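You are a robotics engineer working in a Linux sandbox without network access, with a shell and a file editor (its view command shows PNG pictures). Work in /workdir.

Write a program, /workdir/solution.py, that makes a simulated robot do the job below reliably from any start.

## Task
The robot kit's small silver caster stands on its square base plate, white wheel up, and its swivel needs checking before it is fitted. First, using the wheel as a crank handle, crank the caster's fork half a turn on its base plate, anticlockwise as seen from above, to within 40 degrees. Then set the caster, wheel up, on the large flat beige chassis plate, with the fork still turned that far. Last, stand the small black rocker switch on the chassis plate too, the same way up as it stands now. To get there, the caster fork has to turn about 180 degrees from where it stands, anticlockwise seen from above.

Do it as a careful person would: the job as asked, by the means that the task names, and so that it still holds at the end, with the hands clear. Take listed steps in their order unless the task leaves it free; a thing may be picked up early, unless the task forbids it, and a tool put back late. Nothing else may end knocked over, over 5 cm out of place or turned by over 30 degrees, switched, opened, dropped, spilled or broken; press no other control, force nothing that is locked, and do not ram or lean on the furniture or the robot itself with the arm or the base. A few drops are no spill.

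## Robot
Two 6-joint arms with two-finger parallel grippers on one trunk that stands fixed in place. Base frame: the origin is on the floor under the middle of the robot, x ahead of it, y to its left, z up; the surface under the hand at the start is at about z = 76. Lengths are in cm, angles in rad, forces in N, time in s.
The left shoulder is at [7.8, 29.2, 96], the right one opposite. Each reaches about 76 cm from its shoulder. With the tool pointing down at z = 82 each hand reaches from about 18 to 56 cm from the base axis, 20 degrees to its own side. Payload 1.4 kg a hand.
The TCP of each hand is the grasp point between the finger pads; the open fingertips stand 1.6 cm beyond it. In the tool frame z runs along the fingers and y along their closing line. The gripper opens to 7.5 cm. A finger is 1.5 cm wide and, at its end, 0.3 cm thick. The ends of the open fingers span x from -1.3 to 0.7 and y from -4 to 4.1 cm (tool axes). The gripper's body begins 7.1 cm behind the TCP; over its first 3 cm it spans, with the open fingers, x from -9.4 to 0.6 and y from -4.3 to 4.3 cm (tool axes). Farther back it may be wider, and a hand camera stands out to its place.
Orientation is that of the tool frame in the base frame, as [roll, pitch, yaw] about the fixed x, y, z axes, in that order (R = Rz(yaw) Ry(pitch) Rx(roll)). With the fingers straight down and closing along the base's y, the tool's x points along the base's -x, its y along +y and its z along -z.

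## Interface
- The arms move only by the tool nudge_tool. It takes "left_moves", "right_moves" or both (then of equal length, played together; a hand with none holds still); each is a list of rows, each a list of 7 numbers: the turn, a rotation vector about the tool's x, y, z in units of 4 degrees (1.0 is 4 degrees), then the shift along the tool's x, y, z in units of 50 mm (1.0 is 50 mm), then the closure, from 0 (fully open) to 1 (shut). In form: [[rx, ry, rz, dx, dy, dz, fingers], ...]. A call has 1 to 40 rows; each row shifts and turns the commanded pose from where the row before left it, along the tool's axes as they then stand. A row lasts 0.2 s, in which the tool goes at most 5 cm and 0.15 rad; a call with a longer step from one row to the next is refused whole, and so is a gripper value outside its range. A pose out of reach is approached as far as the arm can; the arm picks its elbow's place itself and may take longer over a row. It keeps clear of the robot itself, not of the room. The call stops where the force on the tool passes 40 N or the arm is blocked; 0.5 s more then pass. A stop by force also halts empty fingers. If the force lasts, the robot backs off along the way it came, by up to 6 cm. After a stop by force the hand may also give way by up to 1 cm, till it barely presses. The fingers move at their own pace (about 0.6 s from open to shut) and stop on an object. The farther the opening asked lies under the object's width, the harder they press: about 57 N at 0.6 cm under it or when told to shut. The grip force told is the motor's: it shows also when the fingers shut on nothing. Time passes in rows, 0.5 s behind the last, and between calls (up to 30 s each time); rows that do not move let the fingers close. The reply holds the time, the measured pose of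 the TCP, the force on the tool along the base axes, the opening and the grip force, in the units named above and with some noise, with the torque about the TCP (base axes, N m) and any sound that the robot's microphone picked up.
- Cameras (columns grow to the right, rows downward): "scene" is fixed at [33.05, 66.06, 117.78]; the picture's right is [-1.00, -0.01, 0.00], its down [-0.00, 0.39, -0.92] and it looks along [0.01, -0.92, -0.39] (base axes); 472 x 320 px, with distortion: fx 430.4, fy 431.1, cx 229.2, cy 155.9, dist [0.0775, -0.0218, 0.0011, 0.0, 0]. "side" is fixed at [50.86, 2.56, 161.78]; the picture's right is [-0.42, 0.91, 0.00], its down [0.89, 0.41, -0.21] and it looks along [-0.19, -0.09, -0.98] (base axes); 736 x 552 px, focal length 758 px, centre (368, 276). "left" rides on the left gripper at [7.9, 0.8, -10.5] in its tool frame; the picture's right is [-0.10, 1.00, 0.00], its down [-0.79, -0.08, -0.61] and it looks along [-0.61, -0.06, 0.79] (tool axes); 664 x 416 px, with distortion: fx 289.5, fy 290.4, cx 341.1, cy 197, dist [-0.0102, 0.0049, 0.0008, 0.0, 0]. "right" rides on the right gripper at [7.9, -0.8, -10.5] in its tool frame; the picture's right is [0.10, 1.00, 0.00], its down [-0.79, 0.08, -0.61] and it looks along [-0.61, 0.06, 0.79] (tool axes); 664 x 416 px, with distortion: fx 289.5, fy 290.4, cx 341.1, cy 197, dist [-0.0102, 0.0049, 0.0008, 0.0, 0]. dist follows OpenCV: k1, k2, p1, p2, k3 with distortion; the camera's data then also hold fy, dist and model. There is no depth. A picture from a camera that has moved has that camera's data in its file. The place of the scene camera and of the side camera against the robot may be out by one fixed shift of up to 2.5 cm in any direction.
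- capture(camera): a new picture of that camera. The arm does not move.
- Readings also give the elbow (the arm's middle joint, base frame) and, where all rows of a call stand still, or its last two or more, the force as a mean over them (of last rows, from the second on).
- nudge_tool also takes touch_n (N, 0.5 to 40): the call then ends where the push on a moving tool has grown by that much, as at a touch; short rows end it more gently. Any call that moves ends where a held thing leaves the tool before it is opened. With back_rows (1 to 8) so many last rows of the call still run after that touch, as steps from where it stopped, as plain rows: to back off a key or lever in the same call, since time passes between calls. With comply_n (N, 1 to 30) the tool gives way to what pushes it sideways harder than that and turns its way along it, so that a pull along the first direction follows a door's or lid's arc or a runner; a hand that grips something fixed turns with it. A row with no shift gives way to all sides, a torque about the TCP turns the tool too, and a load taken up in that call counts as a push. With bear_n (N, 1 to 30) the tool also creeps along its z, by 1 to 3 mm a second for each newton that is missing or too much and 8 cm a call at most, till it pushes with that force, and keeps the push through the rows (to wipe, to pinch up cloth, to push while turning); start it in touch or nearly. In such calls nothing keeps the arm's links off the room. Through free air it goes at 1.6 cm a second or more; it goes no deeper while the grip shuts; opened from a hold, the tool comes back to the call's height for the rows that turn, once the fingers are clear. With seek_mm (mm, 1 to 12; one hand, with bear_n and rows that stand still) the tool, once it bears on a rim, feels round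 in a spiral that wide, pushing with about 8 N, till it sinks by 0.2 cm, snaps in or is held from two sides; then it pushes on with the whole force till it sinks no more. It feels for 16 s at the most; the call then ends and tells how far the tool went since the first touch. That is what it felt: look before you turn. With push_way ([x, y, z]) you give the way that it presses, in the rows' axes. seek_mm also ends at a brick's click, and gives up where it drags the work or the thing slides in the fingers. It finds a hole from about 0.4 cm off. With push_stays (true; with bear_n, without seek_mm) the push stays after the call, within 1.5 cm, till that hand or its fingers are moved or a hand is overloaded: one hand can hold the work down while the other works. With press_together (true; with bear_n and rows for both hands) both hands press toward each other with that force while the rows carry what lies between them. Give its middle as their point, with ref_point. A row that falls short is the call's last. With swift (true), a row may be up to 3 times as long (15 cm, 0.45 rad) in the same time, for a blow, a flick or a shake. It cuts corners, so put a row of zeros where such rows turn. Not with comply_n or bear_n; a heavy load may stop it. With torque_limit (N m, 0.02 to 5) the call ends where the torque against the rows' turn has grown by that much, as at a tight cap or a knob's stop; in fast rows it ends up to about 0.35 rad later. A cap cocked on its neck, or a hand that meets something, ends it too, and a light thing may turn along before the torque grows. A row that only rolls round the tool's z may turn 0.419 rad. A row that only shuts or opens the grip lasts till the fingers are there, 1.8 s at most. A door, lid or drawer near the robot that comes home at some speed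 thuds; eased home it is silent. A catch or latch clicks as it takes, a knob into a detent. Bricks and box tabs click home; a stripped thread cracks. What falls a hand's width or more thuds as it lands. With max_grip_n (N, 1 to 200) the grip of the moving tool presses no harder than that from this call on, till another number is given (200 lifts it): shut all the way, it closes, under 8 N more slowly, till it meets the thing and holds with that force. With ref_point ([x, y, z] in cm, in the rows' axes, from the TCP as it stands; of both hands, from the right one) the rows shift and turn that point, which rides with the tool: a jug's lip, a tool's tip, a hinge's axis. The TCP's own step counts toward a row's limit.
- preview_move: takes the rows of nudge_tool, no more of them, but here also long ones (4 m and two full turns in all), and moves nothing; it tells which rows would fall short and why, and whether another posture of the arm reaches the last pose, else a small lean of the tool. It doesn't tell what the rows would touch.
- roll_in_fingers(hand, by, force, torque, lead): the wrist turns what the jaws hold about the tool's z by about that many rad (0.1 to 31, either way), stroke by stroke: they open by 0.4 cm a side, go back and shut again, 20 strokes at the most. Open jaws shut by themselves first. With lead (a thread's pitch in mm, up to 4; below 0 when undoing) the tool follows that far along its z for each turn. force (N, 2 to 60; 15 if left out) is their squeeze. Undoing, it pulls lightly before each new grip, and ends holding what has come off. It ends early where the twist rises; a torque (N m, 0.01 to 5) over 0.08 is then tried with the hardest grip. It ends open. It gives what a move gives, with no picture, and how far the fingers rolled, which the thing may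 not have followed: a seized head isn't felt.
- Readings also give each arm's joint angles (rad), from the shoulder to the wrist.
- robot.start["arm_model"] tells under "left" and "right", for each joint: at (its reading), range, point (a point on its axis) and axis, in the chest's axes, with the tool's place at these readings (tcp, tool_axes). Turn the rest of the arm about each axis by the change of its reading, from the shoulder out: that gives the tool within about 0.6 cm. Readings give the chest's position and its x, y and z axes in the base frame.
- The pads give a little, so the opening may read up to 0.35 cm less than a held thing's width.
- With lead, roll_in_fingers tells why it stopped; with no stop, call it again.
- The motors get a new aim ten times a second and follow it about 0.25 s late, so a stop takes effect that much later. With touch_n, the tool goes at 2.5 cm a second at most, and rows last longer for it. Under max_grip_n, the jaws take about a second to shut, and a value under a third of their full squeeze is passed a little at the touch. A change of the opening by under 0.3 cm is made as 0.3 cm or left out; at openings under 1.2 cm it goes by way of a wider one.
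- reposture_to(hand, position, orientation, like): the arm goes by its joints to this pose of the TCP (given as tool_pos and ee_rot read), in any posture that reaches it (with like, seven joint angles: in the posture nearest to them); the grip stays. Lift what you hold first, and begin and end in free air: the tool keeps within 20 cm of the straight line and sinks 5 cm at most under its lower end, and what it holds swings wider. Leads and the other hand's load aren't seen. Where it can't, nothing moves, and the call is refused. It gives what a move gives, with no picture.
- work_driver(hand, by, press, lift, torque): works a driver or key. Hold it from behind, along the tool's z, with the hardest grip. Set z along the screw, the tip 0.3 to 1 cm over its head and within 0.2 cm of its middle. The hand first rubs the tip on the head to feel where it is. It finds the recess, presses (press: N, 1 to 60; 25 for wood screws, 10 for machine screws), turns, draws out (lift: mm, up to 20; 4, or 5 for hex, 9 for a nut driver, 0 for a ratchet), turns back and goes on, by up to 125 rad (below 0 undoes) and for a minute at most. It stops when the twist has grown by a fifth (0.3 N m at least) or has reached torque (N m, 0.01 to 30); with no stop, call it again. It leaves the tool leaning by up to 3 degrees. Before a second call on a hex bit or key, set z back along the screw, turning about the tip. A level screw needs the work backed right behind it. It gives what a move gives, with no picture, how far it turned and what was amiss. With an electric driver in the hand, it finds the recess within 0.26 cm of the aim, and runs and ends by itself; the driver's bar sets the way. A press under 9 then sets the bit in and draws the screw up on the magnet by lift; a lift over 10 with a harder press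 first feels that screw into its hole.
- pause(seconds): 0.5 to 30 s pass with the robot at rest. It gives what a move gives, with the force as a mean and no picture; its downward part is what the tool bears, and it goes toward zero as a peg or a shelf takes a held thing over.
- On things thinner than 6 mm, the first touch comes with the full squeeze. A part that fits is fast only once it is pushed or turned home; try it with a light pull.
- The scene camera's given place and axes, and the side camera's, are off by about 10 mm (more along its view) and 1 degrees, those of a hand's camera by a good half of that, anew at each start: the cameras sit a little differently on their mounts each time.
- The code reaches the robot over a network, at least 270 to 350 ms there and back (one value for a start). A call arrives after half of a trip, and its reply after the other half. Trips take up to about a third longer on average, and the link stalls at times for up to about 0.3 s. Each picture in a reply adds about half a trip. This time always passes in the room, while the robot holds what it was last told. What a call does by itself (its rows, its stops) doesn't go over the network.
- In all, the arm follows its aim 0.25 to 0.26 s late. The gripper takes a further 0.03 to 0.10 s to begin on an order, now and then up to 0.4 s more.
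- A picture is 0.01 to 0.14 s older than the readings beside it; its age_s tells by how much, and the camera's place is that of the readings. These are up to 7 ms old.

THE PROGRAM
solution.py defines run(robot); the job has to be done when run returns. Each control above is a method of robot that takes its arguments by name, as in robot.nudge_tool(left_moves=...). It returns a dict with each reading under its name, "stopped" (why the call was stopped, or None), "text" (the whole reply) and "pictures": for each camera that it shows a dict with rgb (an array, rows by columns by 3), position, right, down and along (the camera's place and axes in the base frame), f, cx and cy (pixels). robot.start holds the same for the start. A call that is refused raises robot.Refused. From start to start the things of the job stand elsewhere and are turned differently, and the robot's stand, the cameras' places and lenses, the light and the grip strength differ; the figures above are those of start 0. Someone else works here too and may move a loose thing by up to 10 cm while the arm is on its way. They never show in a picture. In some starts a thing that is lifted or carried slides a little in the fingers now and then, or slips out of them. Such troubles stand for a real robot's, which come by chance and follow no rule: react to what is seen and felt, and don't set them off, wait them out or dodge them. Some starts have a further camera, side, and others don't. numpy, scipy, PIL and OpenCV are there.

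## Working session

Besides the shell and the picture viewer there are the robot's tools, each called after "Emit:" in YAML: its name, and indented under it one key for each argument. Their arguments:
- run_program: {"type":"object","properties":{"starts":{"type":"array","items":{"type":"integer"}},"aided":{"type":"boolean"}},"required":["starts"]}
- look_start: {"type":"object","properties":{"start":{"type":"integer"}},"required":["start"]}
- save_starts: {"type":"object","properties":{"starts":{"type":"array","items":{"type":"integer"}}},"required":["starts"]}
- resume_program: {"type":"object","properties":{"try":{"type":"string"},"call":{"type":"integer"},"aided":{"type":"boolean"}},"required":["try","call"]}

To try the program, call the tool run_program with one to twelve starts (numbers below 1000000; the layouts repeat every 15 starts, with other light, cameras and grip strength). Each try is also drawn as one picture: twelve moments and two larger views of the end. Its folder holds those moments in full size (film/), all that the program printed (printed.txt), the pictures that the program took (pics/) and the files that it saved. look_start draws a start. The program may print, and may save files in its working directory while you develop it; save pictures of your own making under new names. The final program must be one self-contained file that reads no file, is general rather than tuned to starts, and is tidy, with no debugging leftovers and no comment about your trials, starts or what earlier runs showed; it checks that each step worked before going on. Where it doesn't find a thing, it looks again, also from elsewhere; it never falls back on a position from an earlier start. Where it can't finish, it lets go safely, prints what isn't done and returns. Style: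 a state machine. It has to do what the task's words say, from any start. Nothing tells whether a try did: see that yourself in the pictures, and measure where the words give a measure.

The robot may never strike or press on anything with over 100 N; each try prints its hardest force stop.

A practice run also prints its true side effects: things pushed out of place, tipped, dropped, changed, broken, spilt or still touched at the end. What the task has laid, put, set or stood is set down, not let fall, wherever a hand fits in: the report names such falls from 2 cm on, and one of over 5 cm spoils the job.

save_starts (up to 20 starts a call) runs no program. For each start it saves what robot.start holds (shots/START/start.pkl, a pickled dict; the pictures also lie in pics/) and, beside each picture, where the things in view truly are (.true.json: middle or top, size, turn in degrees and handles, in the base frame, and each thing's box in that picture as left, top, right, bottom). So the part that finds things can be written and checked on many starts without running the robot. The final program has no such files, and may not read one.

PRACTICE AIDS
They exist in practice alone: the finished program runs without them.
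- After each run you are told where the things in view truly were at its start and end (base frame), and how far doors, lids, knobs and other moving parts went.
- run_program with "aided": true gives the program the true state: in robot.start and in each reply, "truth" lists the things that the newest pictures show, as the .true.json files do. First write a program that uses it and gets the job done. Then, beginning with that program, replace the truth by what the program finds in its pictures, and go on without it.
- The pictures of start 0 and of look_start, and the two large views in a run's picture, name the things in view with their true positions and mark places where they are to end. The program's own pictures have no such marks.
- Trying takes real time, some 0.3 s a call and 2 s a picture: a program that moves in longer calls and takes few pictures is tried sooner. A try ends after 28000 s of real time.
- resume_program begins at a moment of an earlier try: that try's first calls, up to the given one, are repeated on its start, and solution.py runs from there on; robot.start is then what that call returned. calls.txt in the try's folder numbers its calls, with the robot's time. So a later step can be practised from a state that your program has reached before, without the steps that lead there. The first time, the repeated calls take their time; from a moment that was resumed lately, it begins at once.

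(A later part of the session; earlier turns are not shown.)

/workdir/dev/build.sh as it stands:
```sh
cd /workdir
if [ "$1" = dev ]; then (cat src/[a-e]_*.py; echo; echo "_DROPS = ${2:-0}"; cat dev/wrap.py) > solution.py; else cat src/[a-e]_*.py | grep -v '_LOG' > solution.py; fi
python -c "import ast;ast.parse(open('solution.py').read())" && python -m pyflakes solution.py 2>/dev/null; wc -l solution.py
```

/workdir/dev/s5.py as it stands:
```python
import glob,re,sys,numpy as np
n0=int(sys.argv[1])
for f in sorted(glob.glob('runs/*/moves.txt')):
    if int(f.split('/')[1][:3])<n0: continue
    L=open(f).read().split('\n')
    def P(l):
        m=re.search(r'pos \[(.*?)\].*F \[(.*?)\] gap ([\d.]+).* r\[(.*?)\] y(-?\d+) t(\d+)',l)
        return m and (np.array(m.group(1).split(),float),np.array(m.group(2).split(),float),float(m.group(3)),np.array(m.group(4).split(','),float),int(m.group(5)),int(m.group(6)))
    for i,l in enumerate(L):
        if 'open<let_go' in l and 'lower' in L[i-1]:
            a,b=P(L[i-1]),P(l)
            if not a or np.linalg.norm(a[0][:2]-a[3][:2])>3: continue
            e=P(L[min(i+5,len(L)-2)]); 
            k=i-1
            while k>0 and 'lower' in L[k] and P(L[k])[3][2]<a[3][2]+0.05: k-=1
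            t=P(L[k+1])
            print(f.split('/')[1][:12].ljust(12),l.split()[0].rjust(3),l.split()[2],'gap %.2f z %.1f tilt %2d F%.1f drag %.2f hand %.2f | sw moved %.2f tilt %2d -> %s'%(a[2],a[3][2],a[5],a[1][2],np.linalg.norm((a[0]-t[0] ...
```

Emit:
run_program:
  starts: [97,106,119,123,130]
  aided: true

```text
start 97: the program ran to its end; ended at 901 s after 568 calls; force stops 0; side effects: none; picture: runs/028_start97/film.png
truly, at the start (base frame, cm): caster fork middle [60.4, 20.9, 76.7], turned to -0.0 degrees (shut 0.0, open 360.0); caster middle [60.5, 20.8, 76.1], turned 44.0 degrees; chassis plate middle [48.8, -21.4, 76.1], turned -122.0 degrees; rocker switch middle [41.9, 12.7, 76.7], turned 50.0 degrees; rocker middle [41.9, 12.7, 77.5], turned to 11.0 degrees (shut 11.0, open -11.0); steel parts dish middle [70.0, -8.5, 78.1], turned -90.0 degrees; red lead middle [69.7, 55.8, 77.1]; battery holder middle [70.3, 56.3, 76.7], turned -90.0 degrees; AA battery middle [70.3, 50.5, 76.7], turned 0.0 degrees; AA battery middle [70.3, 49.1, 76.7], turned 0.0 degrees; AA battery middle [70.3, 47.7, 76.7], turned 0.0 degrees; AA battery middle [70.3, 46.2, 76.7], turned 0.0 degrees; caster wheel middle [59.8, 22.1, 78.0], turned to 0.0 degrees (shut 0.0, open 360.0)
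truly, at the end (base frame, cm): caster fork middle [60.4, 20.9, 76.7], turned to -0.0 degrees (shut 0.0, open 360.0); caster middle [60.5, 20.8, 76.1], turned 44.0 degrees; chassis plate middle [48.8, -21.4, 76.1], turned -122.0 degrees; rocker switch middle [51.7, -17.3, 77.0], turned 42.0 degrees; pliers middle [51.8, -51.7, 76.8], turned -20.0 degrees; sponge middle [46.0, -66.0, 77.6]; rocker middle [51.8, -17.2, 77.8], turned to 11.0 degrees (shut 11.0, open -11.0); caster wheel middle [59.8, 22.1, 78.0], turned to 0.0 degrees (shut 0.0, open 360.0); battery lead middle [68.6, 34.8, 76.2]; kitchen scale tare button middle [55.4, -70.5, 77.9], slid to -0.0 (shut 0.0, open 0.2); battery clip middle [69.0, 31.2, 76.3], turned -95.0 degrees; 9 volt battery middle [70.7, 42.3, 76.8], turned -90.0 degrees; AA battery middle [70.3, 46.2, 76.7], turned 0.0 degrees; AA battery middle [70.3, 47.7, 76.7], turned 0.0 degrees; barrel plug middle [71.4, 37.5, 76.4], turned -89.0 degrees; solder reel middle [72.2, -37.6, 77.3], turned -90.0 degrees
truly, parts that move: caster fork turns from 0 (shut) to 360 (open) degrees: -0 at the start, -0 to -0 on the way, -0 at the end; rocker turns from 11 (shut) to -11 (open) degrees: 11 at the start, 11 to 11 on the way, 11 at the end; caster wheel turns from 0 (shut) to 360 (open) degrees: 0 at the start, 0 to 0 on the way, 0 at the end; test key slides from 0 (shut) to 3 (open) mm: -0 at the start, -0 to -0 on the way, -0 at the end; ribbon end turns from 0 (shut) to 75 (open) degrees: -0 at the start, -0 to -0 on the way, -0 at the end; ribbon end turns from 0 (shut) to 75 (open) degrees: -0 at the start, -0 to -0 on the way, -0 at the end; sprung contact slides from 0 (shut) to 3 (open) mm: 0 at the start, 0 to 0 on the way, 0 at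 the end; ribbon end turns from 0 (shut) to 75 (open) degrees: -0 at the start, -0 to -0 on the way, -0 at the end
SURVEY SWITCH (l5) SWITCH (r0) SWITCH (r10) SWITCH (r10) SWI cpu 59

start 106: the program ran to its end; ended at 1107 s after 647 calls; force stops 0; side effects: none; picture: runs/028_start106/film.png
truly, at the start (base frame, cm): caster fork middle [50.7, 21.0, 76.7], turned to -0.0 degrees (shut 0.0, open 360.0); caster middle [50.6, 21.1, 76.1], turned -104.0 degrees; chassis plate middle [56.5, -19.6, 76.1], turned -78.0 degrees; rocker switch middle [46.8, 2.8, 76.7], turned -122.0 degrees; rocker middle [46.8, 2.8, 77.5], turned to 11.0 degrees (shut 11.0, open -11.0); caster wheel middle [51.9, 20.3, 78.0], turned to 0.0 degrees (shut 0.0, open 360.0); wire offcut middle [73.8, -8.2, 77.5], turned -104.0 degrees
truly, at the end (base frame, cm): caster fork middle [50.7, 21.0, 76.7], turned to -0.0 degrees (shut 0.0, open 360.0); caster middle [50.6, 21.1, 76.1], turned -104.0 degrees; chassis plate middle [56.2, -20.9, 76.1], turned -78.0 degrees; rocker switch middle [55.3, -15.9, 77.0], turned -96.0 degrees; pliers middle [56.8, -51.8, 76.8], turned -20.0 degrees; caster wheel middle [51.9, 20.3, 78.0], turned to 0.0 degrees (shut 0.0, open 360.0); sponge middle [51.0, -66.0, 77.6]; rocker middle [55.3, -15.9, 77.8], turned to 11.0 degrees (shut 11.0, open -11.0)
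truly, parts that move: caster fork turns from 0 (shut) to 360 (open) degrees: -0 at the start, -0 to -0 on the way, -0 at the end; rocker turns from 11 (shut) to -11 (open) degrees: 11 at the start, 11 to 11 on the way, 11 at the end; caster wheel turns from 0 (shut) to 360 (open) degrees: 0 at the start, 0 to 0 on the way, 0 at the end; sprung contact slides from 0 (shut) to 3 (open) mm: 0 at the start, 0 to 0 on the way, 0 at the end; test key slides from 0 (shut) to 3 (open) mm: -0 at the start, -0 to -0 on the way, -0 at the end; ribbon end turns from 0 (shut) to 75 (open) degrees: -0 at the start, -0 to -0 on the way, -0 at the end; ribbon end turns from 0 (shut) to 75 (open) degrees: -0 at the start, -0 to -0 on the way, -0 at the end; ribbon end turns from 0 (shut) to 75 (open) degrees: -0 at the start, -0 to -0 on the way, -0 at the end
SURVEY SWITCH (r20) ? SWITCH (r20) ? SWITCH (r20) ? SWITCH ( cpu 100

start 119: the program ran to its end; ended at 1133 s after 684 calls; force stops 0; side effects: none; picture: runs/028_start119/film.png
truly, at the start (base frame, cm): caster fork middle [50.5, 17.8, 76.7], turned to -0.0 degrees (shut 0.0, open 360.0); caster middle [50.5, 17.9, 76.1], turned -171.0 degrees; chassis plate middle [53.7, -14.2, 76.1], turned -24.0 degrees; rocker switch middle [51.4, 4.3, 76.7], turned -173.0 degrees; rocker middle [51.4, 4.3, 77.5], turned to 11.0 degrees (shut 11.0, open -11.0); caster wheel middle [50.3, 16.4, 78.0], turned to 0.0 degrees (shut 0.0, open 360.0)
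truly, at the end (base frame, cm): caster fork middle [50.5, 17.8, 76.7], turned to -0.0 degrees (shut 0.0, open 360.0); caster middle [50.5, 17.9, 76.1], turned -171.0 degrees; chassis plate middle [54.8, -13.9, 76.1], turned -23.0 degrees; rocker switch middle [50.2, -11.4, 77.0], turned 111.0 degrees; pliers middle [56.8, -46.7, 76.8], turned -20.0 degrees; sponge middle [51.0, -61.0, 77.6]; caster wheel middle [50.3, 16.4, 78.0], turned to 0.0 degrees (shut 0.0, open 360.0); rocker middle [50.2, -11.4, 77.8], turned to 11.0 degrees (shut 11.0, open -11.0); kitchen scale tare button middle [60.4, -65.5, 77.9], slid to -0.0 (shut 0.0, open 0.2)
truly, parts that move: caster fork turns from 0 (shut) to 360 (open) degrees: -0 at the start, -0 to -0 on the way, -0 at the end; rocker turns from 11 (shut) to -11 (open) degrees: 11 at the start, 11 to 11 on the way, 11 at the end; caster wheel turns from 0 (shut) to 360 (open) degrees: 0 at the start, 0 to 0 on the way, 0 at the end; sprung contact slides from 0 (shut) to 3 (open) mm: 0 at the start, 0 to 0 on the way, 0 at the end; test key slides from 0 (shut) to 3 (open) mm: -0 at the start, -0 to -0 on the way, -0 at the end; ribbon end turns from 0 (shut) to 75 (open) degrees: -0 at the start, -0 to -0 on the way, -0 at the end; ribbon end turns from 0 (shut) to 75 (open) degrees: -0 at the start, -0 to -0 on the way, -0 at the end; ribbon end turns from 0 (shut) to 75 (open) degrees: -0 at the start, -0 to -0 on the way, -0 at the end
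SURVEY SWITCH (l15) SWITCH (r20) ? SWITCH (r15) SWITCH (r15) cpu 125

start 123: the program ran to its end; ended at 878 s after 571 calls; force stops 0; side effects: none; picture: runs/028_start123/film.png
truly, at the start (base frame, cm): caster fork middle [50.5, -9.0, 76.7], turned to -0.0 degrees (shut 0.0, open 360.0); caster middle [50.4, -8.9, 76.1], turned -125.0 degrees; chassis plate middle [47.0, -19.6, 76.1], turned -1.0 degrees; rocker switch middle [52.6, -3.2, 76.7], turned 15.0 degrees; caster wheel middle [51.3, -10.1, 78.0], turned to 0.0 degrees (shut 0.0, open 360.0); rocker middle [52.6, -3.2, 77.5], turned to 11.0 degrees (shut 11.0, open -11.0); wire offcut middle [68.8, -13.2, 77.5], turned -104.0 degrees; wire offcut middle [70.0, -13.5, 77.5], turned -92.0 degrees; steel parts dish middle [70.0, -13.5, 78.1], turned -90.0 degrees; pliers middle [51.8, -56.8, 76.8], turned -20.0 degrees; wire offcut middle [71.2, -13.8, 77.5], turned -80.0 degrees; soldering tile middle [71.5, -31.5, 76.3], turned -88.0 degrees
truly, at the end (base frame, cm): caster fork middle [50.5, -9.0, 76.7], turned to -0.0 degrees (shut 0.0, open 360.0); caster middle [50.4, -8.9, 76.1], turned -125.0 degrees; chassis plate middle [46.1, -19.7, 76.1], turned -1.0 degrees; rocker switch middle [40.9, -19.6, 77.0], turned -7.0 degrees; rocker middle [41.0, -19.6, 77.8], turned to 11.0 degrees (shut 11.0, open -11.0); pliers middle [51.8, -56.8, 76.8], turned -20.0 degrees; sponge middle [46.0, -71.0, 77.6]; caster wheel middle [51.3, -10.1, 78.0], turned to 0.0 degrees (shut 0.0, open 360.0); battery lead middle [68.6, 29.8, 76.2]; solder reel middle [72.2, -42.6, 77.3], turned -90.0 degrees; soldering tile middle [71.5, -31.5, 76.3], turned -88.0 degrees; battery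 clip middle [69.0, 26.2, 76.3], turned -95.0 degrees; barrel plug middle [71.4, 32.5, 76.4], turned -89.0 degrees
truly, parts that move: caster fork turns from 0 (shut) to 360 (open) degrees: -0 at the start, -0 to -0 on the way, -0 at the end; caster wheel turns from 0 (shut) to 360 (open) degrees: 0 at the start, 0 to 0 on the way, 0 at the end; rocker turns from 11 (shut) to -11 (open) degrees: 11 at the start, 11 to 11 on the way, 11 at the end; sprung contact slides from 0 (shut) to 3 (open) mm: 0 at the start, 0 to 0 on the way, 0 at the end; test key slides from 0 (shut) to 3 (open) mm: -0 at the start, -0 to -0 on the way, -0 at the end; ribbon end turns from 0 (shut) to 75 (open) degrees: -0 at the start, -0 to -0 on the way, -0 at the end; ribbon end turns from 0 (shut) to 75 (open) degrees: -0 at the start, -0 to -0 on the way, -0 at the end; ribbon span turns from 0 (shut) to 75 (open) degrees: -0.8 at the start, -0.8 to -0.8 on the way, -0.8 at the end
SURVEY SWITCH (l30) SWITCH (r5) SWITCH (r5) SWITCH (r5) SWIT cpu 53

start 130: the program ran to its end; ended at 910 s after 579 calls; force stops 0; side effects: none; picture: runs/028_start130/film.png
truly, at the start (base frame, cm): caster fork middle [45.9, 21.7, 76.7], turned to -0.0 degrees (shut 0.0, open 360.0); caster middle [45.8, 21.8, 76.1], turned -121.0 degrees; chassis plate middle [42.1, -14.6, 76.1], turned 108.0 degrees; rocker switch middle [40.0, 6.9, 76.7], turned 32.0 degrees; caster wheel middle [46.8, 20.7, 78.0], turned to 0.0 degrees (shut 0.0, open 360.0); rocker middle [40.0, 6.9, 77.5], turned to 11.0 degrees (shut 11.0, open -11.0); sprung contact middle [65.0, 16.2, 78.9], slid to 0.0 (shut 0.0, open 0.3); wire offcut middle [63.8, -8.2, 77.5], turned -104.0 degrees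; test key middle [65.6, 10.6, 78.3], slid to -0.0 (shut 0.0, open 0.3); battery clip middle [64.0, 31.2, 76.3], turned -95.0 degrees; steel parts dish middle [65.0, -8.5, 78.1], turned -90.0 degrees; battery lead middle [63.6, 34.8, 76.2]; cell tester middle [67.5, 13.2, 77.6], turned -90.0 degrees; ribbon end middle [67.7, 27.2, 76.3], turned to -0.0 degrees (shut 0.0, open 75.0); ribbon end middle [67.8, 28.7, 76.3], turned to -0.0 degrees (shut 0.0, open 75.0); barrel plug middle [66.4, 37.5, 76.4], turned -89.0 degrees
truly, at the end (base frame, cm): caster fork middle [45.9, 21.7, 76.7], turned to -0.0 degrees (shut 0.0, open 360.0); caster middle [45.8, 21.8, 76.1], turned -121.0 degrees; chassis plate middle [42.1, -14.6, 76.1], turned 108.0 degrees; rocker switch middle [43.9, -18.9, 77.0], turned -2.0 degrees; pliers middle [46.8, -51.7, 76.8], turned -20.0 degrees; rocker middle [43.9, -18.9, 77.8], turned to 11.0 degrees (shut 11.0, open -11.0); caster wheel middle [46.8, 20.7, 78.0], turned to 0.0 degrees (shut 0.0, open 360.0); sponge middle [41.0, -66.0, 77.6]; battery lead middle [63.6, 34.8, 76.2]; battery clip middle [64.0, 31.2, 76.3], turned -95.0 degrees; 9 volt battery middle [65.7, 42.3, 76.8], turned -90.0 degrees; AA battery middle [65.3, 46.2, 76.7], turned 0.0 degrees; AA battery middle [65.3, 47.7, 76.7], turned 0.0 degrees; AA battery middle [65.3, 49.1, 76.7], turned 0.0 degrees; barrel plug middle [66.4, 37.5, 76.4], turned -89.0 degrees; AA battery middle [65.3, 50.5, 76.7], turned 0.0 degrees
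truly, parts that move: caster fork turns from 0 (shut) to 360 (open) degrees: -0 at the start, -0 to -0 on the way, -0 at the end; caster wheel turns from 0 (shut) to 360 (open) degrees: 0 at the start, 0 to 0 on the way, 0 at the end; rocker turns from 11 (shut) to -11 (open) degrees: 11 at the start, 11 to 11 on the way, 11 at the end; sprung contact slides from 0 (shut) to 3 (open) mm: 0 at the start, 0 to 0 on the way, 0 at the end; test key slides from 0 (shut) to 3 (open) mm: -0 at the start, -0 to -0 on the way, -0 at the end; ribbon end turns from 0 (shut) to 75 (open) degrees: -0 at the start, -0 to -0 on the way, -0 at the end; ribbon end turns from 0 (shut) to 75 (open) degrees: -0 at the start, -0 to -0 on the way, -0 at the end; ribbon end turns from 0 (shut) to 75 (open) degrees: -0 at the start, -0 to -0 on the way, -0 at the end
SURVEY SWITCH (r10) SWITCH (r0) SWITCH (r0) SWITCH (r0) SWIT cpu 58
```

```bash
cd /workdir && python dev/s5.py 28 | cut -c5- | awk '{ if ($(NF-4)>0.3 || $NF>10 || $9>6 || $12>0.3) print }'; python dev/s5.py 28 | wc -l;  grep "setback" runs/028*/log.txt; grep -c RAISE runs/028*/log.txt; python dev/s8.py 28
```

```text
start106  71 r gap 1.49 z 77.0 tilt  1 F4.6 drag 0.02 hand 0.11 | sw moved 0.90 tilt  0 -> 0
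start119 435 r gap 1.46 z 77.0 tilt  0 F2.7 drag 0.35 hand 0.05 | sw moved 0.00 tilt  0 -> 0
start119 486 r gap 1.46 z 77.0 tilt  0 F1.1 drag 0.45 hand 0.23 | sw moved 0.00 tilt  0 -> 0
start119 535 r gap 1.46 z 77.0 tilt  6 F1.7 drag 0.34 hand 0.27 | sw moved 0.14 tilt  0 -> 0
start119 627 r gap 1.46 z 77.0 tilt  0 F4.1 drag 0.50 hand 0.17 | sw moved 0.00 tilt  0 -> 0
start119 676 r gap 1.46 z 77.0 tilt  0 F3.7 drag 0.34 hand 0.14 | sw moved 0.00 tilt  0 -> 0
start123  60 l gap 1.47 z 76.7 tilt  2 F2.0 drag 0.45 hand 0.23 | sw moved 0.00 tilt  0 -> 0
70
runs/028_start106/log.txt:0
runs/028_start119/log.txt:0
runs/028_start123/log.txt:0
runs/028_start130/log.txt:0
runs/028_start97/log.txt:0
1.05 0Traceback (most recent call last):
  File "/workdir/dev/s8.py", line 20, in <module>
    print('  flange from tip %.2f-%.2f lean %.0f kicks %d/%d'%(r[c[0]][2],r[c[-1]][2],np.mean([r[k][1] for k in c]),sum(r[k][3] for k in c),len(c)))
                                                                 ~^^^
IndexError: index 0 is out of bounds for axis 0 with size 0
```

```bash
cd /workdir && sh dev/build.sh dev 0
```

```text
1378 solution.py
```

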